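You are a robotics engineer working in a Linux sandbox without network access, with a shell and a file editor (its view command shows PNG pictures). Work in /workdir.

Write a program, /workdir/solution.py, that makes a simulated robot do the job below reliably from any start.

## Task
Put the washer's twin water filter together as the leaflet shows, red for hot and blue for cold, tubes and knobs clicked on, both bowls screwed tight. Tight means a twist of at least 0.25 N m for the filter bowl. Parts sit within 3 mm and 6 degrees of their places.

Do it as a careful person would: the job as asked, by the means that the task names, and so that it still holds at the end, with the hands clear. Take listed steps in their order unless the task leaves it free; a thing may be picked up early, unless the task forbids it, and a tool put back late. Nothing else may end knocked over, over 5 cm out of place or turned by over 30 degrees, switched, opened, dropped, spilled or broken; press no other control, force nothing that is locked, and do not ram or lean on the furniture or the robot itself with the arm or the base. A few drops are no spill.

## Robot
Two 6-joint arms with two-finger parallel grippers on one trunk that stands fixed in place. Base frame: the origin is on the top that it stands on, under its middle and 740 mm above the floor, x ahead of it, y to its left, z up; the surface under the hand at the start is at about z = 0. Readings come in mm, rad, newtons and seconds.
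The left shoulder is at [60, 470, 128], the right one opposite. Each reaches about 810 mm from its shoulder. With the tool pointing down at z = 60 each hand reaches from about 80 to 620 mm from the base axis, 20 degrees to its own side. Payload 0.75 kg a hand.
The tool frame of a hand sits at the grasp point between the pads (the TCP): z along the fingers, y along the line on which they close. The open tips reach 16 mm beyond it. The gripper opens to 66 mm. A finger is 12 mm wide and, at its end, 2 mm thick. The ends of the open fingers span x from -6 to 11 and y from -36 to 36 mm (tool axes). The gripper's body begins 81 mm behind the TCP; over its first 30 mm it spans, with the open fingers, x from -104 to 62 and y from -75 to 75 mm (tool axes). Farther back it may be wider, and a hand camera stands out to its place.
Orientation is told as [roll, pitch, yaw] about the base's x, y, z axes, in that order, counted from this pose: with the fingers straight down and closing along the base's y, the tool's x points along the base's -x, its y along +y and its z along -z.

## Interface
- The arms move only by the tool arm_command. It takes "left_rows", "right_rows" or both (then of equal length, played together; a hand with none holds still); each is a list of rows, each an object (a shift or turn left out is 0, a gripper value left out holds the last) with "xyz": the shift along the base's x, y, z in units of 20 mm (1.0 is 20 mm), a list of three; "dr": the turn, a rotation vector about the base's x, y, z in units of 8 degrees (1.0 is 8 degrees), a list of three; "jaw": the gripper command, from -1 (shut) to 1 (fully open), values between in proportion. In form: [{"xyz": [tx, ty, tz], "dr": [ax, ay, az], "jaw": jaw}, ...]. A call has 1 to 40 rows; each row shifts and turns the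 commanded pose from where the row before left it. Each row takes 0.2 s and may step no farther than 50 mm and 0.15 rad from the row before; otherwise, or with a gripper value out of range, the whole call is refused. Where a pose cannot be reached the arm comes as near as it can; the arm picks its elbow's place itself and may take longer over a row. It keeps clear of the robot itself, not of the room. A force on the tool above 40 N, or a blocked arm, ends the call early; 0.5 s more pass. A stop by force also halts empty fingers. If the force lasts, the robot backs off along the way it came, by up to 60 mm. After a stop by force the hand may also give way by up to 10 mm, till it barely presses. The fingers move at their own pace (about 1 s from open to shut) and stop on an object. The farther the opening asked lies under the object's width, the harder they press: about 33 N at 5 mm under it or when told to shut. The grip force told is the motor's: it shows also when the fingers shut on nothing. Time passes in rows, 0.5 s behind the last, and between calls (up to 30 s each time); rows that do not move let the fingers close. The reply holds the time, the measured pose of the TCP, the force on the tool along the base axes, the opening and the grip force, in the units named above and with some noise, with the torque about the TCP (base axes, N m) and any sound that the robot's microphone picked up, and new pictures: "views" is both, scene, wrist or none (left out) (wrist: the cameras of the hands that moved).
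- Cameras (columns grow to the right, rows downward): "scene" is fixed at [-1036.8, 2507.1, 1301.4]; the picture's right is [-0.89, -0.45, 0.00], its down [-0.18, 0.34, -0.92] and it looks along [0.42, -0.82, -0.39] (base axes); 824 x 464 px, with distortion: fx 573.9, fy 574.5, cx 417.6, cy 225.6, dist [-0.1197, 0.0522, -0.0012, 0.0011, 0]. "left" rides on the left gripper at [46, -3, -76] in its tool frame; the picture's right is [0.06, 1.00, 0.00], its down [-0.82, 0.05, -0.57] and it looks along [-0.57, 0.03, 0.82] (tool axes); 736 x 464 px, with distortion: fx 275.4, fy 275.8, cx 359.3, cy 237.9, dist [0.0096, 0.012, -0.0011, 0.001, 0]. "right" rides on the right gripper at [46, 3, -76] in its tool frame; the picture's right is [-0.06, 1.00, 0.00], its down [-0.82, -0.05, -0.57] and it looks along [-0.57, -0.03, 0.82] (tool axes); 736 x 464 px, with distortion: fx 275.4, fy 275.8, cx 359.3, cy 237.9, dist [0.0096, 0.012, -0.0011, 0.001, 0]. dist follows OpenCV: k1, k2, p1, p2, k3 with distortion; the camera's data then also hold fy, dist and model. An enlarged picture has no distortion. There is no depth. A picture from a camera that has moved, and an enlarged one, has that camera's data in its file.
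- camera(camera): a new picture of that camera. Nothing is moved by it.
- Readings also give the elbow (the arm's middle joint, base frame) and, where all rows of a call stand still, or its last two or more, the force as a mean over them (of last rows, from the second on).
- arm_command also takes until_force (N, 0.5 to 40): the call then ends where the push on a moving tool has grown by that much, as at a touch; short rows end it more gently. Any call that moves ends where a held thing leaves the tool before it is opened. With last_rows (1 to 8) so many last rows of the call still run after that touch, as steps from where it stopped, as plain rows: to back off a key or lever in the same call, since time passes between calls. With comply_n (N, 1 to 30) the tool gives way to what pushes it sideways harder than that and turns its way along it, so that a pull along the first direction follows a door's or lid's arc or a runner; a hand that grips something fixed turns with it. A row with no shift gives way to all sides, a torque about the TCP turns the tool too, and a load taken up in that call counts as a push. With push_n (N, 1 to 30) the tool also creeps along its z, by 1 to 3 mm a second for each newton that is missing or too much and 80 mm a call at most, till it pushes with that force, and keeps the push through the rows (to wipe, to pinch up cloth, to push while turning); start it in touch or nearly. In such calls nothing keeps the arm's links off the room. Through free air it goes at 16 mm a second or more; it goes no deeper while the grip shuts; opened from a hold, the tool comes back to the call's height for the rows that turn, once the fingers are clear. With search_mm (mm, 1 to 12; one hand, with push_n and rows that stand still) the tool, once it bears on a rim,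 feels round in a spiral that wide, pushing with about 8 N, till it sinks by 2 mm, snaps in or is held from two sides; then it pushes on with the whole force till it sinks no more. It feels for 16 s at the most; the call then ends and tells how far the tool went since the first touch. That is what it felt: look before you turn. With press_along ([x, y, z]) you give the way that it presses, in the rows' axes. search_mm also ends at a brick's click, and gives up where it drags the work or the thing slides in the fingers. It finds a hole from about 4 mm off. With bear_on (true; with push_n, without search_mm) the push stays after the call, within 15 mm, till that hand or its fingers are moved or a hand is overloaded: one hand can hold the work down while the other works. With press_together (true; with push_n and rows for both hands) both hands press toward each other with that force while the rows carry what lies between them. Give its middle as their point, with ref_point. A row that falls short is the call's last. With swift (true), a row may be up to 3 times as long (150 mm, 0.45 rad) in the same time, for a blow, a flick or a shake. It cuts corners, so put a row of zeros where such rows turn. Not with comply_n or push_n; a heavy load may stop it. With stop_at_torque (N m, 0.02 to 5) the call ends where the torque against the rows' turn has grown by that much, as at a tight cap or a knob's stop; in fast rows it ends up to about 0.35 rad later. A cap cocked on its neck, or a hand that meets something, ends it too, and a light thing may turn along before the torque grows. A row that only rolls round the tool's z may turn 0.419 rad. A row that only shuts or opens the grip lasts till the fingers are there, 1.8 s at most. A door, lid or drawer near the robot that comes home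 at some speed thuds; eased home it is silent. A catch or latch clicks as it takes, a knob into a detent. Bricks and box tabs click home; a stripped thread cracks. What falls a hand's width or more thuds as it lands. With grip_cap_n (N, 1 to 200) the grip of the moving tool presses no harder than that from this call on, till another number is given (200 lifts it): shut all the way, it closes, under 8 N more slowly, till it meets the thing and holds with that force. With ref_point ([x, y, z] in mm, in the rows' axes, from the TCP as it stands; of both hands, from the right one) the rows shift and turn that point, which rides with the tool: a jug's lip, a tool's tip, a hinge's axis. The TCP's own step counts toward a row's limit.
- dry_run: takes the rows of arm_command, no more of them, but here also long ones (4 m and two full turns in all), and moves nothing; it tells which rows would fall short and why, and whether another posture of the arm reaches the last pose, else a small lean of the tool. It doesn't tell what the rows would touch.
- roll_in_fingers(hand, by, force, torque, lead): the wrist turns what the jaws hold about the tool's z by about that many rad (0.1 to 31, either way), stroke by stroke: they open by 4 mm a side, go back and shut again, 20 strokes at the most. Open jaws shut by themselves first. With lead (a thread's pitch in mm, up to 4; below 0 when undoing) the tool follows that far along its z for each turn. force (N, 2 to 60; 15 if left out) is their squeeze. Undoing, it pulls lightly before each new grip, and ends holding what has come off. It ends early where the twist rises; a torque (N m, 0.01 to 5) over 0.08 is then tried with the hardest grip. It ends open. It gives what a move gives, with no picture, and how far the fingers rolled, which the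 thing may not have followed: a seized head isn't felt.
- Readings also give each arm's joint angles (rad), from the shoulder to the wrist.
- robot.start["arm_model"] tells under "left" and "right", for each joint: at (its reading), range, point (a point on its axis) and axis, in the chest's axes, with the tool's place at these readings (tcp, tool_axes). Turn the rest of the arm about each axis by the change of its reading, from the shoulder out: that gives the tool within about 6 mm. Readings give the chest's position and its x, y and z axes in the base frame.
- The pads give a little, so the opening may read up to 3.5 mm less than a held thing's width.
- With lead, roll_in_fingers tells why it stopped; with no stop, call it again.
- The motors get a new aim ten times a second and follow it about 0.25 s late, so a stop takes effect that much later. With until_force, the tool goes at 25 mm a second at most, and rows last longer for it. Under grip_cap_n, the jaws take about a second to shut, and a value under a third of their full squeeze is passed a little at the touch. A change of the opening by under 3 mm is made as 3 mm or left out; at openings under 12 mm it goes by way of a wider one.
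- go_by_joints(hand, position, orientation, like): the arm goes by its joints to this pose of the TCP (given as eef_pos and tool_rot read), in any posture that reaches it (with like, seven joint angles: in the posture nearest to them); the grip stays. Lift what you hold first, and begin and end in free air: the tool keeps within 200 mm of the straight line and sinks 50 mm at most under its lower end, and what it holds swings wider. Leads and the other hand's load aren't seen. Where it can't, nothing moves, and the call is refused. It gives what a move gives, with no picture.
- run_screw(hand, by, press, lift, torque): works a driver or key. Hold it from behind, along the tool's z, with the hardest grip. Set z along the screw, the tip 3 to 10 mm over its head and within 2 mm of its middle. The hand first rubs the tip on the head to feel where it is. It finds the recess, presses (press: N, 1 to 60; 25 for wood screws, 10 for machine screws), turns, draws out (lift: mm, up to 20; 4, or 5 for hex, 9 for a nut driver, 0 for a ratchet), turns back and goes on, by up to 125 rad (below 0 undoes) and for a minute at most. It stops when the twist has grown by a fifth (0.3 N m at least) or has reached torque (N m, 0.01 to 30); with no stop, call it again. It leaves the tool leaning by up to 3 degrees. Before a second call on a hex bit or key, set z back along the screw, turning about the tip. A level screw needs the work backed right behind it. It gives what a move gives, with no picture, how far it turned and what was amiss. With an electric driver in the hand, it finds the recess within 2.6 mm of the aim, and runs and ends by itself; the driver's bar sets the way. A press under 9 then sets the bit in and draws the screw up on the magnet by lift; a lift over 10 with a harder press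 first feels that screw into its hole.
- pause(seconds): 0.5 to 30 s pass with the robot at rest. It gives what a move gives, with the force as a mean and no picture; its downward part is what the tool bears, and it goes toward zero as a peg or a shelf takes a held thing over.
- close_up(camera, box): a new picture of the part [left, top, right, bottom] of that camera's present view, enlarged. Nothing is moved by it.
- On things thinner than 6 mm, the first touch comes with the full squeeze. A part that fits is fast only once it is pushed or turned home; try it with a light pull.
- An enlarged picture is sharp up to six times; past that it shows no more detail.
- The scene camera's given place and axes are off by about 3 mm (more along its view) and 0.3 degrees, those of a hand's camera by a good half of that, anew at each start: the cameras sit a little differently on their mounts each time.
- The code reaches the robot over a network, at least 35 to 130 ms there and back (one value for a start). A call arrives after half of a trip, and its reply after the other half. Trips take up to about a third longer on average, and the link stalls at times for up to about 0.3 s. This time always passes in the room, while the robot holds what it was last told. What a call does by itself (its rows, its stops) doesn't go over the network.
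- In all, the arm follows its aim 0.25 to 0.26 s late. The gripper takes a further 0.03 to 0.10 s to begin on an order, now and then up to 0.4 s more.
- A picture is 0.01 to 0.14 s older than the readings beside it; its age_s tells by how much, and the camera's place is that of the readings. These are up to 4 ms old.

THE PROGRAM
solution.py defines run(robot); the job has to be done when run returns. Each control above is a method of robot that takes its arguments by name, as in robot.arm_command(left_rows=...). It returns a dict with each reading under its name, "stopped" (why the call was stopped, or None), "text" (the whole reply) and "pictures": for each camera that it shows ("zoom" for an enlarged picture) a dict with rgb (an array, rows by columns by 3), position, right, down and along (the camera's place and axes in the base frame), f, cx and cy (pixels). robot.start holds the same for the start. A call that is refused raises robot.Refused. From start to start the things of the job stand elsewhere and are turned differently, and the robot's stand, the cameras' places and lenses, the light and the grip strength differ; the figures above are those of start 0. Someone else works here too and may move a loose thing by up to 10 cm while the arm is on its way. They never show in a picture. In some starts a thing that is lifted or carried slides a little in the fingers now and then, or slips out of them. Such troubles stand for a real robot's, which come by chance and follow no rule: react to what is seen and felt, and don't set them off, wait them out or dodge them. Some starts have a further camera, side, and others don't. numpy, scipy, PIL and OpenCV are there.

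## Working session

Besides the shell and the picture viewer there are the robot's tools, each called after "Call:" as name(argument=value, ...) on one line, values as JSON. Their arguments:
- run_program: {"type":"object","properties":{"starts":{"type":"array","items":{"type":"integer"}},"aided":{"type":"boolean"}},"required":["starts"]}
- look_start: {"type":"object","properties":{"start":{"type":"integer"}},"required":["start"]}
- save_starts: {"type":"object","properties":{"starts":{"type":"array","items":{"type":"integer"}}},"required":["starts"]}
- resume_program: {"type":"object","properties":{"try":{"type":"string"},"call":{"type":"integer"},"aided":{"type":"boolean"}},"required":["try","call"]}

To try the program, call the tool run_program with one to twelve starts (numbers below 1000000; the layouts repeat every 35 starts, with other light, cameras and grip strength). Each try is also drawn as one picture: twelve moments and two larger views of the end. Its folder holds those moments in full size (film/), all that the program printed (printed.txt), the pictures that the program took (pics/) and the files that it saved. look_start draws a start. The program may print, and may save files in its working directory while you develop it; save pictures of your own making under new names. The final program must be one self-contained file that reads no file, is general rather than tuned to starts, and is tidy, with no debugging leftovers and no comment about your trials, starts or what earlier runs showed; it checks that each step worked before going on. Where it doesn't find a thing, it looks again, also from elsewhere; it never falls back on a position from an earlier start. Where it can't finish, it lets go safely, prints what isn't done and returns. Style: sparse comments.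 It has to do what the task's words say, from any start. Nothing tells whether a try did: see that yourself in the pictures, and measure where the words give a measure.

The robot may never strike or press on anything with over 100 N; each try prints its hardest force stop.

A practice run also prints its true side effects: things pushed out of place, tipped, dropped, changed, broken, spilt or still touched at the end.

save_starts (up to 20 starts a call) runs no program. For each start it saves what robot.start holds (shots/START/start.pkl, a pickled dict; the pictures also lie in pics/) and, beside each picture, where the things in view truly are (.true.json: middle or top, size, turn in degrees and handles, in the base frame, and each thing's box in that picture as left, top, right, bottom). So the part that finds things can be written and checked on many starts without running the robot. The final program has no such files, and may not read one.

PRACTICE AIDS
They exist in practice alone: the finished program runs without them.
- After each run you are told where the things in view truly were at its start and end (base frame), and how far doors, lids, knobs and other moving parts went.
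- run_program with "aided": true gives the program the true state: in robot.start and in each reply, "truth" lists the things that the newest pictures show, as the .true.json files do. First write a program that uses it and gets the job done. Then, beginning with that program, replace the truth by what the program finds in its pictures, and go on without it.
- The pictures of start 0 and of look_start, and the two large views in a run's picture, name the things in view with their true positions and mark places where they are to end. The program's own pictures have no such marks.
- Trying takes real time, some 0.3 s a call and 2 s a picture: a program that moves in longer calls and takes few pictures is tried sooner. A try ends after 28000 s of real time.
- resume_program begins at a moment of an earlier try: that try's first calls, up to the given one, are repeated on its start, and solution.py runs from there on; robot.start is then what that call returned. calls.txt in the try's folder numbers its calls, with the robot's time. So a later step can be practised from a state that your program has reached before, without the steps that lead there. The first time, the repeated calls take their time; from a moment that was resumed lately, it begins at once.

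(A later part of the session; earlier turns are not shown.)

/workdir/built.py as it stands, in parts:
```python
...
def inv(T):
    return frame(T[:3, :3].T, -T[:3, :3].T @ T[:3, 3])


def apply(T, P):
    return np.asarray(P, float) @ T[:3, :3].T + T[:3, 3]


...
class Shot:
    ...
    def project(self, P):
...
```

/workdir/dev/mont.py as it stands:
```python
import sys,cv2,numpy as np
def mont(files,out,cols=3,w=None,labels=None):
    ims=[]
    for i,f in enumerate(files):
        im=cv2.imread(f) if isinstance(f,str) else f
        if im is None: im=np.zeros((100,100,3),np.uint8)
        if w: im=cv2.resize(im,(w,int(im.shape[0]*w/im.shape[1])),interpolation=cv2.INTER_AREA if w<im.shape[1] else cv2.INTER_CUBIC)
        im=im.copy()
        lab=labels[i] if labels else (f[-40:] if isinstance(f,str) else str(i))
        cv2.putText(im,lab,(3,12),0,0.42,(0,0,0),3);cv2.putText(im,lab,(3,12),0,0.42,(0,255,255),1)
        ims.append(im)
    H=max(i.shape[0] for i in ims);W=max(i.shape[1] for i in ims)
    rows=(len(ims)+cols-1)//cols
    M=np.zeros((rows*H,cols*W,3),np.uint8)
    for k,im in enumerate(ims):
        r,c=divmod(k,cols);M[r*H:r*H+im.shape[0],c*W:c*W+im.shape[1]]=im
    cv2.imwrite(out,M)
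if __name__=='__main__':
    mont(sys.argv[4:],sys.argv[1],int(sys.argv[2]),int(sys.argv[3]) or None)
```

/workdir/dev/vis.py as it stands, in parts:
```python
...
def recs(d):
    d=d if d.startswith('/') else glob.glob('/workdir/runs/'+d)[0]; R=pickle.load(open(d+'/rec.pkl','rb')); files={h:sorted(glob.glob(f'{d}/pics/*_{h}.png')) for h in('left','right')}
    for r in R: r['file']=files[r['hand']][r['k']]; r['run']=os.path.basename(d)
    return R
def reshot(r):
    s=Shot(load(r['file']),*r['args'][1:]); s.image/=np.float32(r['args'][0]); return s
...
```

Call:
run_program(starts=[201,207,213,219,225,231,237,243], aided=true)

```text
start 201: the program ran to its end; ended at 1583 s after 945 calls; force stops 0; side effects: none; picture: runs/040_start201/film.png
truly, at the start (base frame, mm): filter manifold middle [265.0, 2.0, 31.0], turned -72.0 degrees; bowl seal middle [81.0, 316.0, 5.0], turned -127.0 degrees; red cartridge middle [410.0, -327.0, 34.0], turned 137.0 degrees; bowl seal middle [317.0, -433.0, 5.0], turned -88.0 degrees; blue cartridge middle [314.0, 288.0, 34.0], turned 125.0 degrees; strainer tube middle [238.0, 237.0, 42.0], turned -90.0 degrees; filter bowl middle [477.0, 259.0, 28.0], turned 152.0 degrees; red valve knob middle [18.0, 130.0, 11.0], turned -15.0 degrees; strainer tube middle [292.0, -270.0, 42.0], turned -108.0 degrees; filter bowl middle [55.0, -190.0, 28.0], turned 24.0 degrees; blue valve knob middle [205.0, -276.0, 11.0], turned 141.0 degrees; holder block middle [292.0, -270.0, 11.0], turned -108.0 degrees; leaflet middle [504.0, -58.0, 133.0], turned -87.0 degrees; holder block middle [238.0, 237.0, 11.0], turned -90.0 degrees
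truly, at the end (base frame, mm): filter manifold middle [262.0, -2.0, 31.0], turned -73.0 degrees; bowl seal middle [244.0, 53.0, 44.0], turned -166.0 degrees; red cartridge middle [245.0, 54.0, 74.0], turned 157.0 degrees; blue cartridge middle [278.0, -58.0, 74.0], turned -143.0 degrees; strainer tube middle [245.0, 53.0, 82.0], turned -22.0 degrees; filter bowl middle [245.0, 53.0, 94.0], turned -103.0 degrees; red valve knob middle [224.0, 120.0, 57.0], turned -133.0 degrees; strainer tube middle [279.0, -58.0, 82.0], turned -108.0 degrees; filter bowl middle [279.0, -58.0, 94.0], turned 118.0 degrees; blue valve knob middle [329.0, -92.0, 21.0], turned 66.0 degrees; holder block middle [292.0, -269.0, 11.0], turned -108.0 degrees; holder block middle [237.0, 237.0, 11.0], turned -89.0 degrees
Stopped: no knob within reach. Not done: knob (blue)
fitted 9 448MB s high17 +push_home s t DROP !drop#156 t DROP !drop#236 t t +push_home c !stopped in row 4 (right hand): the held thing left the tool; the comma#390 c !the red cartridge is not where it was#410 c high6 +push_home c b b !the bowl has slipped#580 b b b k k DROP !drop#783 k !no knob within reach#800 k !no knob within reach#816 k !no knob within reach#832 k !no knob within reach#848 k !no knob within reach#864 k !no knob within reach#880 k !no knob within reach#896 k !no knob within reach#912 k !no knob within reach#928

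start 207: the program ran to its end; ended at 968 s after 441 calls; force stops 0; side effects: none; picture: runs/040_start207/film.png
truly, at the start (base frame, mm): filter manifold middle [237.0, 11.0, 31.0], turned 85.0 degrees; bowl seal middle [163.0, 232.0, 5.0], turned 85.0 degrees; red cartridge middle [433.0, -254.0, 34.0], turned -79.0 degrees; bowl seal middle [228.0, -291.0, 5.0], turned -14.0 degrees; blue cartridge middle [354.0, 29.0, 34.0], turned -49.0 degrees; strainer tube middle [205.0, 338.0, 42.0], turned -87.0 degrees; filter bowl middle [389.0, 313.0, 28.0], turned 126.0 degrees; red valve knob middle [127.0, 331.0, 11.0], turned -1.0 degrees; strainer tube middle [333.0, -271.0, 42.0], turned -59.0 degrees; filter bowl middle [376.0, -129.0, 28.0], turned -152.0 degrees; blue valve knob middle [149.0, -215.0, 11.0], turned 174.0 degrees; holder block middle [333.0, -271.0, 11.0], turned -59.0 degrees; leaflet middle [583.0, -21.0, 133.0], turned -94.0 degrees; holder block middle [205.0, 338.0, 11.0], turned -87.0 degrees
truly, at the end (base frame, mm): filter manifold middle [237.0, 11.0, 31.0], turned 85.0 degrees; bowl seal middle [243.0, 68.0, 45.0], turned 15.0 degrees; red cartridge middle [433.0, -254.0, 34.0], turned -79.0 degrees; bowl seal middle [233.0, -47.0, 45.0], turned 69.0 degrees; blue cartridge middle [354.0, 29.0, 34.0], turned -49.0 degrees; strainer tube middle [205.0, 338.0, 42.0], turned -87.0 degrees; filter bowl middle [389.0, 313.0, 28.0], turned 126.0 degrees; red valve knob middle [127.0, 331.0, 11.0], turned -1.0 degrees; strainer tube middle [232.0, -47.0, 83.0], turned 21.0 degrees; filter bowl middle [376.0, -129.0, 28.0], turned -152.0 degrees; blue valve knob middle [149.0, -215.0, 11.0], turned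 174.0 degrees; holder block middle [205.0, 338.0, 11.0], turned -87.0 degrees; holder block middle [333.0, -271.0, 11.0], turned -59.0 degrees
Stopped: the tube is not where it was. Not done: tube (red), tube (blue), cartridge (red), cartridge (blue), bowl (red), bowl (blue), knob (red), knob (blue)
fitted 2 464MB s DROP !drop#54 s +take_over high14 +take_up !the seal is not in the fingers#95 s high14 +take_up !the seal is not in the fingers#133 s high13 +take_up s s t DROP !drop#252 t !the tube is not where it was#271 t !the tube is not where it was#290 t !the tube is not where it was#309 t !the tube is not where it was#328 t !the tube is not where it was#347 t !the tube is not where it was#366 t !the tube is not where it was#385 t !the tube is not where it was#404 t !the tube is not where it was#423

start 213: the program ran to its end; ended at 1321 s after 725 calls; force stops 0; side effects: none; picture: runs/040_start213/film.png
truly, at the start (base frame, mm): filter manifold middle [266.0, -40.0, 31.0], turned 91.0 degrees; bowl seal middle [174.0, 267.0, 5.0], turned -28.0 degrees; red cartridge middle [249.0, -407.0, 34.0], turned 164.0 degrees; bowl seal middle [334.0, -265.0, 5.0], turned -13.0 degrees; blue cartridge middle [366.0, 398.0, 34.0], turned 7.0 degrees; strainer tube middle [445.0, 405.0, 42.0], turned -83.0 degrees; filter bowl middle [394.0, 140.0, 28.0], turned -165.0 degrees; red valve knob middle [194.0, 359.0, 11.0], turned -113.0 degrees; strainer tube middle [247.0, -265.0, 42.0], turned -111.0 degrees; filter bowl middle [410.0, 13.0, 28.0], turned -127.0 degrees; blue valve knob middle [577.0, -243.0, 11.0], turned -82.0 degrees; holder block middle [247.0, -265.0, 11.0], turned -111.0 degrees; leaflet middle [615.0, 112.0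, 133.0], turned -85.0 degrees; holder block middle [445.0, 405.0, 11.0], turned -83.0 degrees
truly, at the end (base frame, mm): filter manifold middle [265.0, -39.0, 31.0], turned 91.0 degrees; bowl seal middle [266.0, 18.0, 45.0], turned -103.0 degrees; red cartridge middle [267.0, -98.0, 74.0], turned 175.0 degrees; bowl seal middle [267.0, -96.0, 45.0], turned 89.0 degrees; blue cartridge middle [178.0, 609.0, 19.0], turned -36.0 degrees; strainer tube middle [264.0, 19.0, 82.0], turned 153.0 degrees; filter bowl middle [394.0, 140.0, 28.0], turned -165.0 degrees; red valve knob middle [194.0, 359.0, 11.0], turned -113.0 degrees; strainer tube middle [267.0, -97.0, 82.0], turned -32.0 degrees; filter bowl middle [410.0, 13.0, 28.0], turned -127.0 degrees; blue valve knob middle [577.0, -243.0, 11.0], turned -82.0 degrees; holder block middle [447.0, 404.0, 11.0], turned -83.0 degrees; holder block middle [248.0, -265.0, 11.0], turned -111.0 degrees
Stopped: no cartridge to be found. Not done: cartridge (blue), bowl (red), bowl (blue), knob (red), knob (blue)
fitted 5 363MB s high17 +push_home high6 +push_home s t t +search c DROP !drop#262 c !the red cartridge is not in the fingers#295 c c c !stopped in row 4 (left hand): the held thing left the tool; the comman#375 c !stopped in row 10 (right hand): the arm was blocked (upper arm on some#487 !no cartridge to be found#549 c !stopped in row 10 (right hand): the arm was blocked (upper arm on some#662 !no cartridge to be found#724

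start 219: the program ran to its end; ended at 1214 s after 741 calls; force stops 0; side effects: none; picture: runs/040_start219/film.png
truly, at the start (base frame, mm): filter manifold middle [324.0, 87.0, 31.0], turned -90.0 degrees; bowl seal middle [137.0, 38.0, 5.0], turned -116.0 degrees; red cartridge middle [103.0, -81.0, 34.0], turned -175.0 degrees; bowl seal middle [500.0, -277.0, 5.0], turned 35.0 degrees; blue cartridge middle [366.0, 344.0, 34.0], turned -128.0 degrees; strainer tube middle [490.0, 357.0, 42.0], turned -81.0 degrees; filter bowl middle [286.0, 508.0, 28.0], turned -11.0 degrees; strainer tube middle [314.0, -322.0, 42.0], turned -71.0 degrees; filter bowl middle [356.0, -203.0, 28.0], turned -69.0 degrees; blue valve knob middle [173.0, -284.0, 11.0], turned 47.0 degrees; holder block middle [314.0, -322.0, 11.0], turned -71.0 degrees; leaflet middle [639.0, 113.0, 133.0], turned -92.0 degrees; holder block middle [490.0, 357.0, 11.0], turned -81.0 degrees
truly, at the end (base frame, mm): filter manifold middle [320.0, 88.0, 31.0], turned -91.0 degrees; bowl seal middle [322.0, 145.0, 44.0], turned -98.0 degrees; red cartridge middle [321.0, 145.0, 74.0], turned -21.0 degrees; bowl seal middle [319.0, 31.0, 45.0], turned 8.0 degrees; blue cartridge middle [319.0, 29.0, 74.0], turned -71.0 degrees; strainer tube middle [321.0, 146.0, 82.0], turned -126.0 degrees; filter bowl middle [321.0, 146.0, 94.0], turned -52.0 degrees; red valve knob middle [257.0, 301.0, 11.0], turned 78.0 degrees; filter bowl middle [319.0, 30.0, 94.0], turned -52.0 degrees; blue valve knob middle [173.0, -284.0, 11.0], turned 47.0 degrees; holder block middle [315.0, -322.0, 11.0], turned -71.0 degrees; holder block middle [490.0, 357.0, 11.0], turned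 -81.0 degrees
Stopped: no knob within reach. Not done: knob (red), knob (blue)
fitted 8 371MB s s t t c DROP !drop#195 c c c high4 +push_home b b DROP !drop#349 b b b b k DROP !drop#579 k !no knob within reach#596 k !no knob within reach#612 k !no knob within reach#628 k !no knob within reach#644 k !no knob within reach#660 k !no knob within reach#676 k !no knob within reach#692 k !no knob within reach#708 k !no knob within reach#724

start 225: the program ran to its end; ended at 1703 s after 987 calls; force stops 0; side effects: wf knob red on the floor; picture: runs/040_start225/film.png
truly, at the start (base frame, mm): filter manifold middle [246.0, -1.0, 31.0], turned -84.0 degrees; bowl seal middle [399.0, 88.0, 5.0], turned -154.0 degrees; red cartridge middle [39.0, -152.0, 34.0], turned 148.0 degrees; blue cartridge middle [442.0, 309.0, 34.0], turned 44.0 degrees; strainer tube middle [274.0, 336.0, 42.0], turned -111.0 degrees; filter bowl middle [290.0, 231.0, 28.0], turned 64.0 degrees; red valve knob middle [0.0, 152.0, 11.0], turned -70.0 degrees; filter bowl middle [407.0, -24.0, 28.0], turned -7.0 degrees; blue valve knob middle [356.0, -270.0, 11.0], turned -114.0 degrees; leaflet middle [581.0, 16.0, 133.0], turned -86.0 degrees; holder block middle [274.0, 336.0, 11.0], turned -111.0 degrees
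truly, at the end (base frame, mm): filter manifold middle [245.0, -2.0, 31.0], turned -84.0 degrees; bowl seal middle [239.0, 55.0, 44.0], turned -144.0 degrees; red cartridge middle [239.0, 57.0, 74.0], turned 136.0 degrees; blue cartridge middle [251.0, -60.0, 74.0], turned 104.0 degrees; strainer tube middle [239.0, 56.0, 82.0], turned -63.0 degrees; filter bowl middle [239.0, 56.0, 94.0], turned 98.0 degrees; red valve knob middle [231.0, 677.0, -729.0], turned 2.0 degrees; filter bowl middle [251.0, -59.0, 94.0], turned 38.0 degrees; blue valve knob middle [356.0, -270.0, 11.0], turned -114.0 degrees; holder block middle [211.0, -403.0, 11.0], turned -92.0 degrees; holder block middle [276.0, 335.0, 11.0], turned -110.0 degrees
Stopped: no knob to be found. Not done: knob (red), knob (blue)
fitted 8 446MB s high12 +push_home s t DROP !drop#159 t DROP !drop#190 t +take_over t +push_home c c DROP !drop#334 c c b b b b k DROP !drop#631 k !no knob to be found#808 k !no knob to be found#986

start 231: the program ran to its end; ended at 721 s after 404 calls; force stops 0; side effects: none; picture: runs/040_start231/film.png
truly, at the start (base frame, mm): filter manifold middle [215.0, -35.0, 31.0], turned 117.0 degrees; bowl seal middle [116.0, 331.0, 5.0], turned -81.0 degrees; red cartridge middle [199.0, -247.0, 34.0], turned 109.0 degrees; bowl seal middle [400.0, 16.0, 5.0], turned -60.0 degrees; blue cartridge middle [209.0, 173.0, 34.0], turned 3.0 degrees; strainer tube middle [293.0, 384.0, 42.0], turned -126.0 degrees; filter bowl middle [449.0, 156.0, 28.0], turned -2.0 degrees; red valve knob middle [378.0, 445.0, 11.0], turned -111.0 degrees; strainer tube middle [423.0, -224.0, 42.0], turned -123.0 degrees; filter bowl middle [295.0, -405.0,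 28.0], turned -148.0 degrees; blue valve knob middle [397.0, -146.0, 11.0], turned -164.0 degrees; holder block middle [423.0, -224.0, 11.0], turned -123.0 degrees; leaflet middle [632.0, -25.0, 133.0], turned -84.0 degrees; holder block middle [293.0, 384.0, 11.0], turned -126.0 degrees
truly, at the end (base frame, mm): filter manifold middle [215.0, -35.0, 31.0], turned 117.0 degrees; bowl seal middle [189.0, 16.0, 45.0], turned -31.0 degrees; red cartridge middle [199.0, -247.0, 34.0], turned 109.0 degrees; bowl seal middle [240.0, -86.0, 45.0], turned -56.0 degrees; blue cartridge middle [209.0, 173.0, 34.0], turned 3.0 degrees; strainer tube middle [293.0, 384.0, 42.0], turned -126.0 degrees; filter bowl middle [449.0, 156.0, 28.0], turned -2.0 degrees; red valve knob middle [378.0, 445.0, 11.0], turned -111.0 degrees; strainer tube middle [405.0, -208.0, 30.0], turned -138.0 degrees; filter bowl middle [295.0, -405.0, 28.0], turned -148.0 degrees; blue valve knob middle [397.0, -146.0, 11.0], turned -164.0 degrees; holder block middle [293.0, 384.0, 11.0], turned -126.0 degrees; holder block middle [423.0, -225.0, 11.0], turned -123.0 degrees
Stopped: the tube is not where it was. Not done: tube (red), tube (blue), cartridge (red), cartridge (blue), bowl (red), bowl (blue), knob (red), knob (blue)
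fitted 2 454MB s s high10 +push_home s high18 +push_home t DROP !drop#215 t !the tube is not where it was#234 t !the tube is not where it was#253 t !the tube is not where it was#272 t !the tube is not where it was#291 t !the tube is not where it was#310 t !the tube is not where it was#329 t !the tube is not where it was#348 t !the tube is not where it was#367 t !the tube is not where it was#386

start 237: the program ran to its end; ended at 2977 s after 1470 calls; force stops 0; side effects: none; picture: runs/040_start237/film.png
truly, at the start (base frame, mm): filter manifold middle [253.0, -157.0, 31.0], turned 126.0 degrees; bowl seal middle [443.0, 65.0, 5.0], turned 35.0 degrees; red cartridge middle [444.0, -242.0, 34.0], turned -41.0 degrees; bowl seal middle [234.0, -408.0, 5.0], turned 62.0 degrees; blue cartridge middle [460.0, -34.0, 34.0], turned -30.0 degrees; strainer tube middle [383.0, 318.0, 42.0], turned -89.0 degrees; filter bowl middle [200.0, 85.0, 28.0], turned -7.0 degrees; red valve knob middle [282.0, 239.0, 11.0], turned -137.0 degrees; strainer tube middle [352.0, -384.0, 42.0], turned -75.0 degrees; filter bowl middle [491.0, -353.0, 28.0], turned -80.0 degrees; blue valve knob middle [362.0, -482.0, 11.0], turned -161.0 degrees; holder block middle [352.0, -384.0, 11.0], turned -75.0 degrees; holder block middle [383.0, 318.0, 11.0], turned -89.0 degrees
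truly, at the end (base frame, mm): filter manifold middle [253.0, -157.0, 31.0], turned 126.0 degrees; bowl seal middle [217.0, -110.0, 45.0], turned -19.0 degrees; red cartridge middle [444.0, -242.0, 34.0], turned -41.0 degrees; bowl seal middle [286.0, -205.0, 45.0], turned 72.0 degrees; blue cartridge middle [460.0, -34.0, 34.0], turned -30.0 degrees; filter bowl middle [201.0, 85.0, 28.0], turned -7.0 degrees; red valve knob middle [282.0, 239.0, 11.0], turned -137.0 degrees; strainer tube middle [287.0, -204.0, 83.0], turned 70.0 degrees; filter bowl middle [491.0, -353.0, 28.0], turned -80.0 degrees; blue valve knob middle [362.0, -482.0, 11.0], turned -161.0 degrees; holder block middle [353.0, -384.0, 11.0], turned -75.0 degrees; holder block middle [383.0, 318.0, 11.0], turned -89.0 degrees
Stopped: no room round the tube. Not done: tube (red), tube (blue), cartridge (red), cartridge (blue), bowl (red), bowl (blue), knob (red), knob (blue)
fitted 2 500MB s DROP !drop#55 s s !the seal is not where it was#125 s high13 +push_home t DROP !drop#217 t !the tube is not where it was#315 t DROP !drop#504 t !the manifold is not where it was#712 t t !the tube is not where it was#740 t t !no room round the tube#1095 t t

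start 243: the program ran to its end; ended at 1324 s after 808 calls; force stops 0; side effects: none; picture: runs/040_start243/film.png
truly, at the start (base frame, mm): filter manifold middle [252.0, 66.0, 31.0], turned 106.0 degrees; bowl seal middle [95.0, 278.0, 5.0], turned -170.0 degrees; red cartridge middle [231.0, -177.0, 34.0], turned 64.0 degrees; bowl seal middle [190.0, -311.0, 5.0], turned 89.0 degrees; blue cartridge middle [470.0, 349.0, 34.0], turned 142.0 degrees; strainer tube middle [314.0, 408.0, 42.0], turned -75.0 degrees; filter bowl middle [437.0, 35.0, 28.0], turned 87.0 degrees; red valve knob middle [446.0, 183.0, 11.0], turned -138.0 degrees; strainer tube middle [316.0, -231.0, 42.0], turned -99.0 degrees; filter bowl middle [422.0, -65.0, 28.0], turned -96.0 degrees; blue valve knob middle [470.0, -375.0, 11.0], turned 140.0 degrees; holder block middle [316.0, -231.0, 11.0], turned -99.0 degrees; leaflet middle [631.0, 12.0, 133.0], turned -87.0 degrees; holder block middle [314.0, 408.0, 11.0], turned -75.0 degrees
truly, at the end (base frame, mm): filter manifold middle [250.0, 68.0, 31.0], turned 106.0 degrees; bowl seal middle [235.0, 123.0, 44.0], turned 153.0 degrees; red cartridge middle [266.0, 12.0, 74.0], turned 126.0 degrees; bowl seal middle [267.0, 12.0, 44.0], turned -122.0 degrees; blue cartridge middle [234.0, 123.0, 74.0], turned 59.0 degrees; strainer tube middle [234.0, 123.0, 82.0], turned -151.0 degrees; filter bowl middle [266.0, 12.0, 94.0], turned -63.0 degrees; red valve knob middle [285.0, -55.0, 57.0], turned 160.0 degrees; strainer tube middle [266.0, 12.0, 82.0], turned 10.0 degrees; filter bowl middle [234.0, 123.0, 94.0], turned -35.0 degrees; blue valve knob middle [215.0, 191.0, 57.0], turned -128.0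 degrees; holder block middle [314.0, 408.0, 11.0], turned -75.0 degrees; holder block middle [315.0, -231.0, 11.0], turned -99.0 degrees
fitted 10 448MB s !the seal is not where it was#41 s high12 +push_home s t DROP !drop#172 t DROP !drop#202 t t t +push_home c DROP !drop#336 c c b DROP !drop#431 b b b b b k !no free way#682 DROP !drop#692 k !the red knob is not in the fingers#699 k k k
```

```bash
cd /workdir && F='^(==|!!|RECOVER|PICK|SET| hunt| update| take_over| inspect| push_home| take_up|  SOUND| load|DROP| sight)'; grep -E "$F" runs/040_start207/trace.txt | cut -c1-200 | head -75
```

```text
 update #37 14 itu:0.85 itu:0.70 missing []
== seal red #37 t66
PICK #37 seal right [ 233. -291.    4.] tilt 0 grip 0
 update #39 1 ckn:0.67 cca:0.63 cbo:0.73 cse:0.81 missing []
 sight #39 seal 0.81/178 [ 232.13 -290.36    5.52] T[ 228 -291    5]/0
 sight #41 seal 0.90/158 [ 232.33 -290.05    5.27] T[ 228 -291    5]/0
 load #49 1.00/98 [  3.54 -26.2   18.16] [ 0.01 -0.   -1.  ] w 4.2
DROP #54 seal [237. -46.  83.]
!! travel #54 drop
RECOVER #54
 hunt #71 seal 5 [('0.72', array([229., -47.,  59.]), 31, 'T[227 -48  59]/31')]
 update #71 5 cbl:0.83 ckn:0.94 ckn:0.94 cca:0.68 cbo:0.68 cbo:0.86 cse:0.92 missing []
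== seal red #71 t144
 take_over #71
 inspect #78 seal 0.59/152 high 14.0 R[-59.6   4.8  59. ]/31
 take_up #79
!! take_up #95 the seal is not in the fingers
RECOVER #95
 update #111 5 cbl:0.82 ckn:0.99 ckn:0.91 cca:0.67 cbo:0.69 cbo:0.86 cse:0.92 missing []
== seal red #111 t210
 inspect #118 seal 0.57/151 high 13.5 R[-58.5   2.9  58. ]/26
 take_up #119
!! take_up #133 the seal is not in the fingers
RECOVER #133
 update #149 5 cbl:0.85 ckn:0.98 ckn:0.89 cca:0.69 cbo:0.69 cbo:0.86 cse:0.93 missing []
== seal red #149 t265
 inspect #156 seal 0.58/147 high 13.1 R[-58.4   1.9  58. ]/22
 take_up #157
== seal red #170 t295
 load #171 0.83/98 [ 3.12 25.92 16.29] [-0.02  0.   -1.  ] w 3.8
 inspect #195 seal 0.62/108 high -0.1 R[-58.1  -1.1  45. ]/0
== seal blue #197 t325
PICK #197 seal left [163. 234.   5.] tilt 0 grip 0
 update #200 1 cca:0.66 cse:0.78 missing []
 sight #200 seal 0.76/176 [162.26 233.82   5.8 ] T[163 232   5]/0
 sight #202 seal 0.84/157 [162.67 233.7    5.73] T[163 232   5]/0
 load #209 1.00/102 [  3.31 -26.18  16.98] [ 0.01 -0.01 -1.  ] w 4.3
 inspect #235 seal 0.78/110 high 0.9 R[57.3 -1.  45. ]/0
== tube red #237 t379
PICK #237 tube right [ 337. -270.   42.] tilt 0 grip 0
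 update #240 1 cbl:0.97 cca:0.78 missing []
 sight #240 tube 0.97/102 [ 335.84 -269.29   41.1 ] T[ 333 -271   42]/0
 sight #242 tube 0.98/101 [ 336.34 -268.61   40.94] T[ 333 -271   42]/0
 load #247 0.96/93 [ 1.21 -0.12 16.24] [-0.    0.02 -1.  ] w 14.6
DROP #252 tube [235. -47. 121.]
!! travel #252 drop
RECOVER #252
 hunt #269 tube 5 [('0.61', array([238., -38.,  90.]), 156, 'T[232 -47  83]/0')]
 update #269 5 cbl:0.81 ckn:0.97 ckn:0.94 cca:0.68 cbo:0.71 cbo:0.80 missing []
== tube red #269 t433
PICK #269 tube right [238. -38.  90.] tilt 156 grip 120
 update #271 1 ckn:0.78 ckn:0.82 cca:0.71 ctu:0.24 missing []
 sight #271 tube 0.21/125 [237.97 -37.66  89.57] T[232 -47  83]/0
!! pick #271 the tube is not where it was
RECOVER #271
 hunt #288 tube 5 [('0.58', array([239., -35.,  88.]), 157, 'T[232 -47  83]/0')]
 update #288 5 cbl:0.70 ckn:0.99 ckn:0.94 cca:0.70 cbo:0.68 cbo:0.77 ctu:0.29 missing []
== tube red #288 t494
PICK #288 tube right [239. -35.  88.] tilt 157 grip 120
 update #290 1 ckn:0.74 ckn:0.83 cca:0.70 ctu:0.22 missing []
 sight #290 tube 0.26/119 [238.57 -34.67  87.68] T[232 -47  83]/0
!! pick #290 the tube is not where it was
RECOVER #290
 hunt #307 tube 5 [('0.58', array([237., -37.,  90.]), 157, 'T[232 -47  83]/0')]
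 update #307 5 cbl:0.68 ckn:0.99 ckn:0.94 cca:0.68 cbo:0.67 cbo:0.76 ctu:0.25 missing []
== tube red #307 t554
PICK #307 tube right [237. -37.  90.] tilt 157 grip 120
 update #309 1 ckn:0.76 ckn:0.77 cca:0.70 ctu:0.23 missing []
 sight #309 tube 0.19/138 [236.95 -37.19  90.45] T[232 -47  83]/0
!! pick #309 the tube is not where it was
RECOVER #309
 hunt #326 tube 5 [('0.58', array([237., -36.,  90.]), 157, 'T[232 -47  83]/0')]
 update #326 5 cbl:0.66 ckn:0.97 ckn:0.95 cca:0.71 cbo:0.68 cbo:0.79 ctu:0.31 missing []
== tube red #326 t616
PICK #326 tube right [237. -36.  90.] tilt 157 grip 120
```

```bash
cd /workdir && F='^(==|!!|RECOVER|PICK|SET| hunt| update| take_over| inspect| push_home| take_up|  SOUND| load|DROP| sight)'; grep -E "$F" runs/040_start231/trace.txt | cut -c1-200 | sed -n '/== tube/,$p' | head -24; cat dev/crop.py dev/show.py dev/vis.py
```

```text
== tube red #197 t294
PICK #197 tube right [ 420. -227.   42.] tilt 0 grip 0
 update #200 1 cbl:0.90 ckn:0.77 missing []
 sight #200 tube 0.98/102 [ 420.94 -222.33   39.9 ] T[ 423 -224   42]/0
 sight #202 tube 0.92/100 [ 421.35 -222.13   39.7 ] T[ 423 -224   42]/0
 sight #204 tube 0.92/101 [ 421.58 -221.4    39.63] T[ 423 -224   42]/0
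 sight #206 tube 0.90/100 [ 421.82 -221.68   39.55] T[ 423 -224   42]/0
 load #212 0.96/89 [ 2.73  0.02 17.27] [-0.02 -0.02 -1.  ] w 14.2
  SOUND #214 ['heard: thud']
DROP #215 tube [ 388. -182.  139.]
!! travel #215 drop
RECOVER #215
 hunt #232 tube 5 [('0.60', array([ 393., -193.,   28.]), 22, 'T[ 405 -208   30]/90')]
 update #232 5 cbl:0.88 cca:0.76 ckn:1.00 cca:0.60 cbo:0.91 cbo:0.81 missing []
== tube red #232 t346
PICK #232 tube right [ 393. -193.   28.] tilt 22 grip 0
 update #234 1 cbl:0.99 cbl:0.80 ckn:0.81 cca:0.65 cbo:0.88 ctu:0.22 missing []
 sight #234 tube 0.24/120 [ 393.34 -193.26   27.61] T[ 405 -208   30]/90
!! pick #234 the tube is not where it was
RECOVER #234
 hunt #251 tube 5 [('0.61', array([ 390., -197.,   37.]), 158, 'T[ 405 -208   30]/90')]
 update #251 5 cbl:0.91 cca:0.75 ckn:0.91 cca:0.55 cbo:0.90 cbo:0.76 ctu:0.24 missing []
== tube red #251 t384
PICK #251 tube right [ 390. -197.   37.] tilt 159 grip 120
from vis import *
# crop.py size scale cols overlay(0/1) run:call ...   (crop round the last fitted thing)
size,sc,cols,ov=int(sys.argv[1]),float(sys.argv[2]),int(sys.argv[3]),int(sys.argv[4]); ims=[]; ls=[]
for a in sys.argv[5:]:
    run,c=a.split(':'); R={r['call']:r for r in recs(run) if any(isinstance(f['what'],tuple) for f in r['fits'])}; r=R[min(R,key=lambda k:abs(k-int(c)))]
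    f=[f for f in r['fits'] if isinstance(f['what'],tuple)][-1]; s=reshot(r); u=s.project(apply(f['pose'],Z*KINDS[f['what'][0]].length*.55))[0]
    u=np.clip(u,size/2,np.array([736,464])-size/2); box=(u[0]-size/2,u[1]-size/2,u[0]+size/2,u[1]+size/2)
    if ov: im=drawrec(r,sc,box)
    else: im=cv2.resize(cv2.imread(r['file'])[int(box[1]):int(box[1])+size,int(box[0]):int(box[0])+size],None,fx=sc,fy=sc,interpolation=cv2.INTER_CUBIC); im=np.clip(im*(130/np.percentile(im,80)),0,255).astype(np.uint8)
    ims.append(im); ls.append(a[-7:]+' %.2f'%f['support'])
mont(ims,'/tmp/m.png',cols,labels=ls)
from vis import *
# show.py run cols scale box(or -) calls...
R={r['call']:r for r in recs(sys.argv[1])}; box=None if sys.argv[4]=='-' else eval(sys.argv[4])
cs=[min(R,key=lambda k:abs(k-int(c))) for c in sys.argv[5:]]
mont([drawrec(R[c],float(sys.argv[3]),box) for c in cs],'/tmp/m.png',int(sys.argv[2]),labels=['#%d '%c+' '.join('%.2f'%f['support'] for f in R[c]['fits']) for c in cs])
import sys,glob,json,pickle,os
sys.path.insert(0,'/workdir/dev')
from mont import mont
_src=''.join(open(f).read() for f in sorted(glob.glob('/workdir/src/[a-z]_*.py')))
exec(compile(_src,'/workdir/built.py','exec'),globals()); open('/workdir/built.py','w').write(_src)
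np.set_printoptions(precision=2,suppress=True,linewidth=220)
def load(f):
    f=f.replace('.png','').replace('.json','')
    p=json.load(open(f+'.json')); p={k:(np.array(v) if isinstance(v,list) else v) for k,v in p.items()}
    p['rgb']=cv2.imread(f+'.png')[...,::-1].copy(); p['name']=f; return p
def campose(p): return frame(squared(np.c_[p['right'],p['down'],p['along']]),p['position'])
def toolpose(r,h):
    a=r[h+'_tool_rot']; return frame(rot(Z*a[2])@rot(Y*a[1])@rot(X*a[0])@DOWN,r[h+'_eef_pos'])
def overlay(shot,items,sc=1,mask=True,tone=140):
    im=np.clip(shot.image*np.array([1,.92,.72])*tone,0,255).astype(np.uint8)[...,::-1]
    im=cv2.resize(im,None,fx=sc,fy=sc,interpolation=cv2.INTER_CUBIC)
    if mask:
        cs,_=cv2.findContours(cv2.resize(shot.free,None,fx=sc,fy=sc,interpolation=cv2.INTER_NEAREST),cv2.RETR_LIST,cv2.CHAIN_APPROX_SIMPLE); cv2.drawContours(im,cs,-1,(255,0,255),1)
    for it in items:
        f,pose=it[:2]; e=shot.edges(f,pose,2,it[2] if len(it)>2 else (),it[3] if len(it)>3 else .02)
        if e is None: continue
        u=shot.project(apply(pose,e[0])); miss=np.abs(((u-e[2])*e[1]).sum(1))
        for p,s,m in zip(u,e[3],miss): cv2.circle(im,tuple(np.round(((p+.5)*sc-.5)*16).astype(int).tolist()),14,(0,255,0) if s>.5 and m<1.2 else (0,0,255),-1,cv2.LINE_AA,4)
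    return im
def runshots(d):
    """(hand, reply, picture) for every hand picture of a logged run"""
    L=pickle.load(open(d+'/log.pkl','rb')); files={h:sorted(glob.glob(f'{d}/pics/*_{h}.png')) for h in('left','right')}; k={'left':0,'right':0}; last=None
    for n,a,r in L:
        if 'left_eef_pos' in r: last=r
        for h in r['pictures']:
            if h in k: yield h,last,files[h][k[h]]; k[h]+=1
KINDS={k.name:k for k in(SEAL,TUBE,CARTRIDGE,BOWL,KNOB,BLOCK)}
def recs(d):
    d=d if d.startswith('/') else glob.glob('/workdir/runs/'+d)[0]; R=pickle.load(open(d+'/rec.pkl','rb')); files={h:sorted(glob.glob(f'{d}/pics/*_{h}.png')) for h in('left','right')}
    for r in R: r['file']=files[r['hand']][r['k']]; r['run']=os.path.basename(d)
    return R
def reshot(r):
    s=Shot(load(r['file']),*r['args'][1:]); s.image/=np.float32(r['args'][0]); return s
def outl(f): return Thing(KINDS[f['what'][0]],f['what'][1],frame()).outline if isinstance(f['what'],tuple) else globals().get(f['what'])
def drawrec(r,sc=1,box=None):
    im=overlay(reshot(r),[(outl(f),f['pose'],[Solid(*x) for x in f['solids']]) for f in r['fits'] if outl(f)],sc,False)
    return im if box is None else im[int(box[1]*sc):int(box[3]*sc),int(box[0]*sc):int(box[2]*sc)]
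_a=open('/workdir/dev/x_aid.py').read() if 'def true_thing' in open('/workdir/dev/x_aid.py').read() else ''
exec(_a[_a.index('def true_thing'):_a.index('def aided_setup')])
def truths(R,s=None):
    T={}
    for r in R:
        for t in r['truth'] or []: T[t['name'],tuple(t['centre'])]=t
    if s is not None:
        for t in all_truth(s): T[t['name'],tuple(t['centre'])]=t
    U=[]
    for t in T.values():
        if not any(u['name']==t['name'] and norm(np.subtract(u['centre'],t['centre']))<3 for u in U): U.append(t)
    return U
SURVEYS=(38,45,48,53,55,57,59,62,64,68)
```

```bash
cd /workdir/dev && cat > near.py <<'EOF'
from vis import *
# near.py run x,y,z size scale cols calls(from-to)  crops round a base-frame point
R=recs(sys.argv[1]); p=np.array(eval(sys.argv[2]),float); size,sc,cols=int(sys.argv[3]),float(sys.argv[4]),int(sys.argv[5]); ims=[];ls=[]
for a in sys.argv[6:]:
    lo,hi=map(int,a.split('-')) if '-' in a else (int(a),)*2
    for r in R:
        if lo<=r['call']<=hi:
            s=reshot(r); u=s.project(apply(inv(r['camera']),p))[0]; u=np.clip(u,size/2,np.array([736,464])-size/2).astype(int)-size//2
            im=cv2.resize(cv2.imread(r['file'])[u[1]:u[1]+size,u[0]:u[0]+size],None,fx=sc,fy=sc,interpolation=cv2.INTER_CUBIC); ims.append(np.clip(im*(150/np.percentile(im,80)),0,255).astype(np.uint8)); ls.append('#%d'%r['call'])
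mont(ims,'/tmp/m.png',cols,labels=ls)
EOF
python3 near.py 040_start231 405,-208,30 140 2.2 3 216-234 && cp /tmp/m.png /tmp/m1.png && python3 near.py 040_start207 232,-47,83 140 2.2 3 253-271
```

```text
(no output)
```

View /tmp/m1.png

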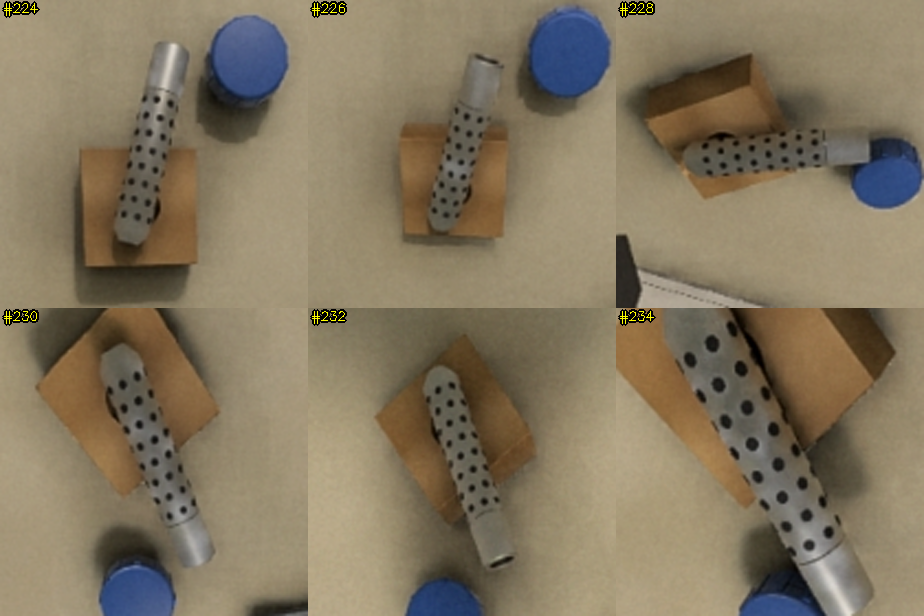

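View /tmp/m.png

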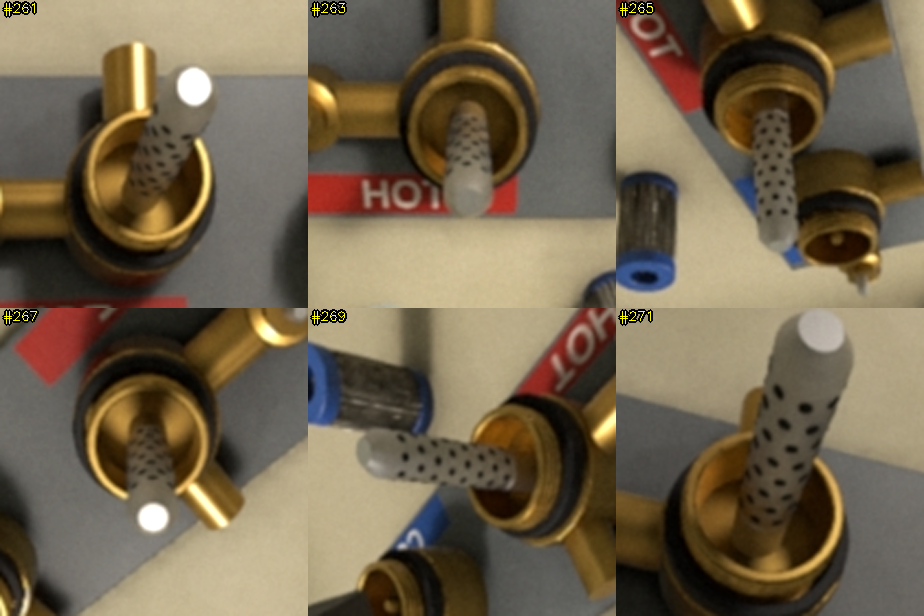

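```bash
cd /workdir && F='^(==|!!|RECOVER|PICK|SET| hunt| update| take_over| inspect| push_home| take_up|  SOUND| load|DROP| sight)'; grep -E "$F" runs/040_start213/trace.txt | cut -c1-260 | sed -n '/== cartridge/,$p' | head -75; cat dev/lg.py
```

```text
== cartridge red #247 t361
PICK #247 red cartridge right [ 244. -408.   34.] tilt 0 grip 0
 update #250 1 cca:0.78 ckn:0.93 missing []
 sight #250 red cartridge 0.77/142 [ 243.74 -406.62   32.65] T[ 249 -407   34]/0
 sight #252 red cartridge 0.78/140 [ 243.74 -407.24   33.14] T[ 249 -407   34]/0
 sight #254 red cartridge 0.78/140 [ 243.46 -407.23   33.06] T[ 249 -407   34]/0
 load #259 0.68/116 [-0.02 -0.01 29.05] [ 0.01  0.01 -1.  ] w 36.6
  SOUND #261 ['heard: thud']
DROP #262 red cartridge [ 276. -356.  147.]
!! travel #262 drop
RECOVER #262
 hunt #279 cartridge 5 [('0.59', array([ 215., -340.,   16.]), 86, 'T[ 220 -340   19]/90')]
 update #279 5 cbl:0.85 ckn:0.98 cbo:0.76 cbo:0.88 missing []
== cartridge red #279 t409
PICK #279 red cartridge right [ 215. -340.   16.] tilt 87 grip 45
 update #281 1 cbl:0.87 cca:0.68 missing []
 sight #281 red cartridge 0.74/148 [ 215.19 -341.68   19.07] T[ 220 -340   19]/90
 sight #283 red cartridge 0.77/148 [ 215.03 -341.55   19.16] T[ 220 -340   19]/90
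 sight #285 red cartridge 0.75/148 [ 214.89 -341.61   19.26] T[ 220 -340   19]/90
 sight #287 red cartridge 0.75/148 [ 214.71 -341.52   19.38] T[ 220 -340   19]/90
!! pick #295 the red cartridge is not in the fingers
RECOVER #295
 hunt #312 cartridge 5 [('0.69', array([ 213., -339.,   11.]), 89, 'T[ 220 -340   19]/90')]
 update #312 5 cbl:0.87 ckn:0.96 cbo:0.93 cbo:0.94 missing []
== cartridge red #312 t478
PICK #312 red cartridge right [ 213. -339.   11.] tilt 89 grip 60
 update #315 1 cbl:0.81 cca:0.42 missing []
 sight #315 red cartridge 0.58/152 [ 212.83 -339.86   13.9 ] T[ 220 -340   19]/90
 sight #318 red cartridge 0.49/120 [ 213.03 -339.9    15.7 ] T[ 220 -340   19]/90
 load #323 0.39/116 [10.37 -0.18 12.33] [-0.89 -0.01 -0.45] w 36.1
SET #323 [ 340. -360.    0.] 1.0
 load #325 0.41/116 [10.27  0.06 12.59] [-0.85  0.   -0.53] w 36.1
 sight #331 red cartridge 0.45/116 [ 339.05 -360.87   35.42] 
== cartridge red #332 t530
PICK #332 red cartridge right [ 339. -361.   35.] tilt 1 grip 0
 update #334 1 cbl:0.70 ckn:0.97 cca:0.71 missing []
 sight #334 red cartridge 0.73/145 [ 336.73 -362.55   32.57] 
 sight #336 red cartridge 0.76/140 [ 337.45 -362.46   33.77] 
 load #341 0.69/116 [ 1.32 -0.19 31.47] [-0.    0.01 -1.  ] w 37.0
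 inspect #363 cartridge 0.89/72 high 0.4 R[-59.  -1.  74.]/180
== cartridge blue #365 t584
PICK #365 blue cartridge left [357. 400.  34.] tilt 1 grip 0
 update #368 1 cbl:1.00 cca:0.79 missing []
 sight #368 blue cartridge 0.78/147 [356.99 398.66  33.09] T[366 398  34]/0
 sight #370 blue cartridge 0.78/142 [356.98 398.47  33.22] T[366 398  34]/0
!! follow #375 stopped in row 4 (left hand): the held thing left the tool; the commanded pose is now the measured one
RECOVER #375
 hunt #391 cartridge 5 []
 update #391 5 cbl:1.00 ckn:0.98 cbo:0.90 cbo:0.89 missing ['cartridge']
== cartridge blue #391 t626
 hunt #401 cartridge 5 []
 update #401 5 cbl:1.00 ckn:0.98 cbo:0.87 cbo:0.88 missing ['cartridge']
 update #430 14 cbl:1.00 cbl:1.00 ckn:1.00 ckn:0.88 cbo:0.85 cbo:0.72 missing ['cartridge']
 hunt #441 cartridge 5 []
 update #441 5 cbl:0.83 ckn:0.99 cbo:0.90 cbo:0.92 missing ['cartridge']
 hunt #451 cartridge 5 []
 update #451 5 cbl:0.86 ckn:1.00 cbo:0.86 cbo:0.83 missing ['cartridge']
 hunt #461 cartridge 5 []
 update #461 5 cbl:0.95 ckn:0.91 cbo:0.71 cbo:0.89 missing ['cartridge']
 hunt #471 cartridge 5 []
 update #471 5 cbl:1.00 ckn:1.00 cbo:0.88 cbo:0.82 missing ['cartridge']
 hunt #482 cartridge 5 []
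 update #482 5 cbl:0.80 cbl:0.96 ckn:0.99 ckn:1.00 cbo:0.86 cbo:0.88 missing ['cartridge']
!! follow #487 stopped in row 10 (right hand): the arm was blocked (upper arm on something outside); the commanded pose is now the measured one
 hunt #491 cartridge 4 []
 update #491 4 ckn:1.00 cbo:0.83 cbo:0.97 missing ['cartridge']
 hunt #501 cartridge 5 []
 update #501 5 ckn:0.97 cbo:0.89 cbo:0.83 missing ['cartridge']
 hunt #511 cartridge 5 []
 update #511 5 cbl:0.91 ckn:0.99 cbo:0.82 missing ['cartridge']
 update #549 18 cbl:1.00 cbl:1.00 ckn:1.00 ckn:0.89 cbo:0.90 cbo:0.89 missing ['cartridge']
!! fetch #549 no cartridge to be found
RECOVER #549
 hunt #566 cartridge 5 []
 update #566 5 cbl:1.00 ckn:0.99 cbo:0.84 cbo:0.88 missing ['cartridge']
from vis import *
d=glob.glob('/workdir/runs/'+sys.argv[1])[0]; L=pickle.load(open(d+'/log.pkl','rb')); h=sys.argv[2]; name=sys.argv[5] if len(sys.argv)>5 else None
for i in range(int(sys.argv[3]),min(int(sys.argv[4])+1,len(L))):
    n,a,r=L[i]; rows=a.get(h+'_rows') or []
    if h+'_eef_pos' not in r: continue
    sh=np.sum([x.get('xyz',[0,0,0]) for x in rows],0)*20 if rows else ''
    print(i,len(rows),sh if len(rows)==0 else sh.round(1),{k:v for k,v in a.items() if 'rows' not in k and k!='press_along'} or '',[round(x['jaw'],2) for x in rows if 'jaw' in x] or '','p',r[h+'_eef_pos'],'q',np.array(r[h+'_joint angles'])[[0,1,3,4,5,6]],'F',r[h+'_force'],'w',r[h+'_grip_width'],(r['stopped'] or '')[:60],[(list(map(int,t['centre'])),t['tilt']) for t in r.get('truth') or [] if name in t['name']] if name and r['pictures'] else '')
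```

```bash
cd /workdir && F='^(==|!!|RECOVER|PICK|SET| hunt| update| take_over| inspect| push_home| take_up|  SOUND| load|DROP| sight)'; grep -E "$F" runs/040_start237/trace.txt | cut -c1-200 | sed -n '/== tube/,$p' | grep -v "^ update" | head -110
```

```text
== tube red #203 t372
PICK #203 tube right [ 357. -392.   41.] tilt 0 grip 0
 sight #205 tube 0.98/103 [ 355.99 -388.87   41.11] T[ 352 -384   42]/0
 sight #207 tube 0.99/101 [ 356.98 -388.68   41.82] T[ 352 -384   42]/0
 load #212 1.00/85 [ 1.41 -0.09 17.41] [-0.    0.01 -1.  ] w 14.4
DROP #217 tube [ 294. -206.  180.]
!! travel #217 drop
RECOVER #217
 hunt #233 tube 5 []
== tube red #233 t424
 hunt #243 tube 5 []
 hunt #283 tube 5 []
 hunt #293 tube 5 []
 hunt #303 tube 5 []
 hunt #313 tube 5 [('0.55', array([ 293., -204.,   86.]), 20, 'T[ 287 -204   83]/0')]
PICK #313 tube right [ 293. -204.   86.] tilt 21 grip 0
 sight #315 tube 0.29/120 [ 293.37 -204.43   86.4 ] T[ 287 -204   83]/0
!! pick #315 the tube is not where it was
RECOVER #315
 hunt #332 tube 5 []
== tube red #332 t638
 hunt #342 tube 5 []
 hunt #382 tube 5 []
 hunt #392 tube 5 []
 hunt #402 tube 5 []
 hunt #412 tube 5 []
 hunt #423 tube 5 []
 hunt #433 tube 5 []
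 hunt #443 tube 5 []
 hunt #453 tube 5 []
PICK #490 tube left [392. 317.  42.] tilt 0 grip 0
 sight #493 tube 0.84/102 [392.38 313.96  42.42] T[383 318  42]/0
 sight #495 tube 0.85/100 [393.34 314.08  42.83] T[383 318  42]/0
 load #501 1.00/84 [ 0.61  0.06 16.33] [-0.   -0.01 -1.  ] w 14.4
SET #501 [120.  20.   0.] 1.0
DROP #504 tube [179.  43. 124.]
!! travel #504 drop
RECOVER #504
 hunt #521 tube 5 []
 hunt #521 tube 5 []
== tube red #521 t1050
 hunt #531 tube 5 []
 hunt #531 tube 5 []
 hunt #571 tube 5 [('0.68', array([ 47., 124.,  12.]), 87, 'T[ 43 128   8]/90')]
 hunt #571 tube 5 []
 hunt #582 tube 5 []
 hunt #593 tube 5 []
 hunt #604 tube 5 []
 hunt #615 tube 5 []
 hunt #625 tube 5 []
 hunt #636 tube 5 []
 hunt #646 tube 5 []
PICK #684 tube left [ 49. 129.  12.] tilt 87 grip 45
 sight #688 tube 0.85/120 [ 49.91 130.44  11.87] T[ 43 128   8]/90
 sight #690 tube 0.82/120 [ 49.   129.04  11.73] T[ 43 128   8]/90
 load #699 0.79/87 [-8.06 -0.25 26.28] [ 0.7   0.01 -0.71] w 14.4
!! foot #712 the manifold is not where it was
RECOVER #712
 hunt #727 tube 5 [('0.63', array([ 290., -208.,   91.]), 23, 'T[ 287 -204   83]/0')]
== tube red #727 t1471
 load #728 1.00/106 [-16.03   0.2   21.13] [ 0.93 -0.01 -0.36] w 14.4
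SET #728 [84. -1.  8.] 0.0
 load #730 0.90/106 [-16.28   0.21  21.5 ] [ 0.93 -0.01 -0.36] w 14.4
 sight #736 tube 1.00/120 [120.82  20.61   8.75] T[115  24   8]/90
== tube red #737 t1494
PICK #737 tube right [ 290. -208.   91.] tilt 24 grip 0
 sight #740 tube 0.14/114 [ 289.8  -208.16   90.82] T[ 287 -204   83]/0
!! pick #740 the tube is not where it was
RECOVER #740
 hunt #757 tube 5 []
== tube red #757 t1532
 hunt #767 tube 5 []
 hunt #807 tube 5 []
 hunt #817 tube 5 [('0.58', array([119.,  24.,  15.]), 73, 'T[115  24   8]/90')]
 hunt #827 tube 5 []
 hunt #837 tube 5 []
 hunt #848 tube 5 []
 hunt #858 tube 5 []
 hunt #868 tube 5 []
 hunt #878 tube 5 []
PICK #915 tube right [118.  24.   8.] tilt 90 grip 90
 sight #917 tube 1.00/120 [121.96  22.92   6.88] T[115  24   8]/90
 sight #919 tube 0.99/126 [121.17  22.65   6.41] T[115  24   8]/90
 load #924 0.96/110 [16.8   0.06 11.62] [-1. -0. -0.] w 14.4
SET #924 [  18. -140.    8.] 0.0
 load #926 0.95/110 [16.83  0.02 11.58] [-1. -0.  0.] w 14.4
 sight #932 tube 1.00/120 [  60.17 -141.27    8.37] T[  54 -141    8]/90
== tube red #933 t1901
 hunt #943 tube 5 [('0.63', array([  57., -136.,   13.]), 88, 'T[  54 -141    8]/90')]
 hunt #983 tube 5 [('0.66', array([  56., -135.,    5.]), 91, 'T[  54 -141    8]/90')]
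 hunt #993 tube 5 []
 hunt #1004 tube 5 []
 hunt #1015 tube 5 []
 hunt #1025 tube 5 []
 hunt #1036 tube 5 []
 hunt #1046 tube 5 []
 hunt #1056 tube 5 []
PICK #1093 tube right [  59. -151.    8.] tilt 90 grip 60
 sight #1095 tube 0.91/120 [  57.   -140.65    6.07] T[  54 -141    8]/90
!! pick #1095 no room round the tube
RECOVER #1095
 hunt #1112 tube 5 [('0.66', array([  56., -136.,   11.]), 90, 'T[  54 -141    8]/90')]
== tube red #1112 t2255
 hunt #1122 tube 5 [('0.69', array([  56., -135.,   11.]), 88, 'T[  54 -141    8]/90')]
 hunt #1162 tube 5 [('0.62', array([  55., -136.,   11.]), 89, 'T[  54 -141    8]/90')]
 hunt #1172 tube 5 []
 hunt #1183 tube 5 []
 hunt #1194 tube 5 []
 hunt #1204 tube 5 []
 hunt #1215 tube 5 []
```

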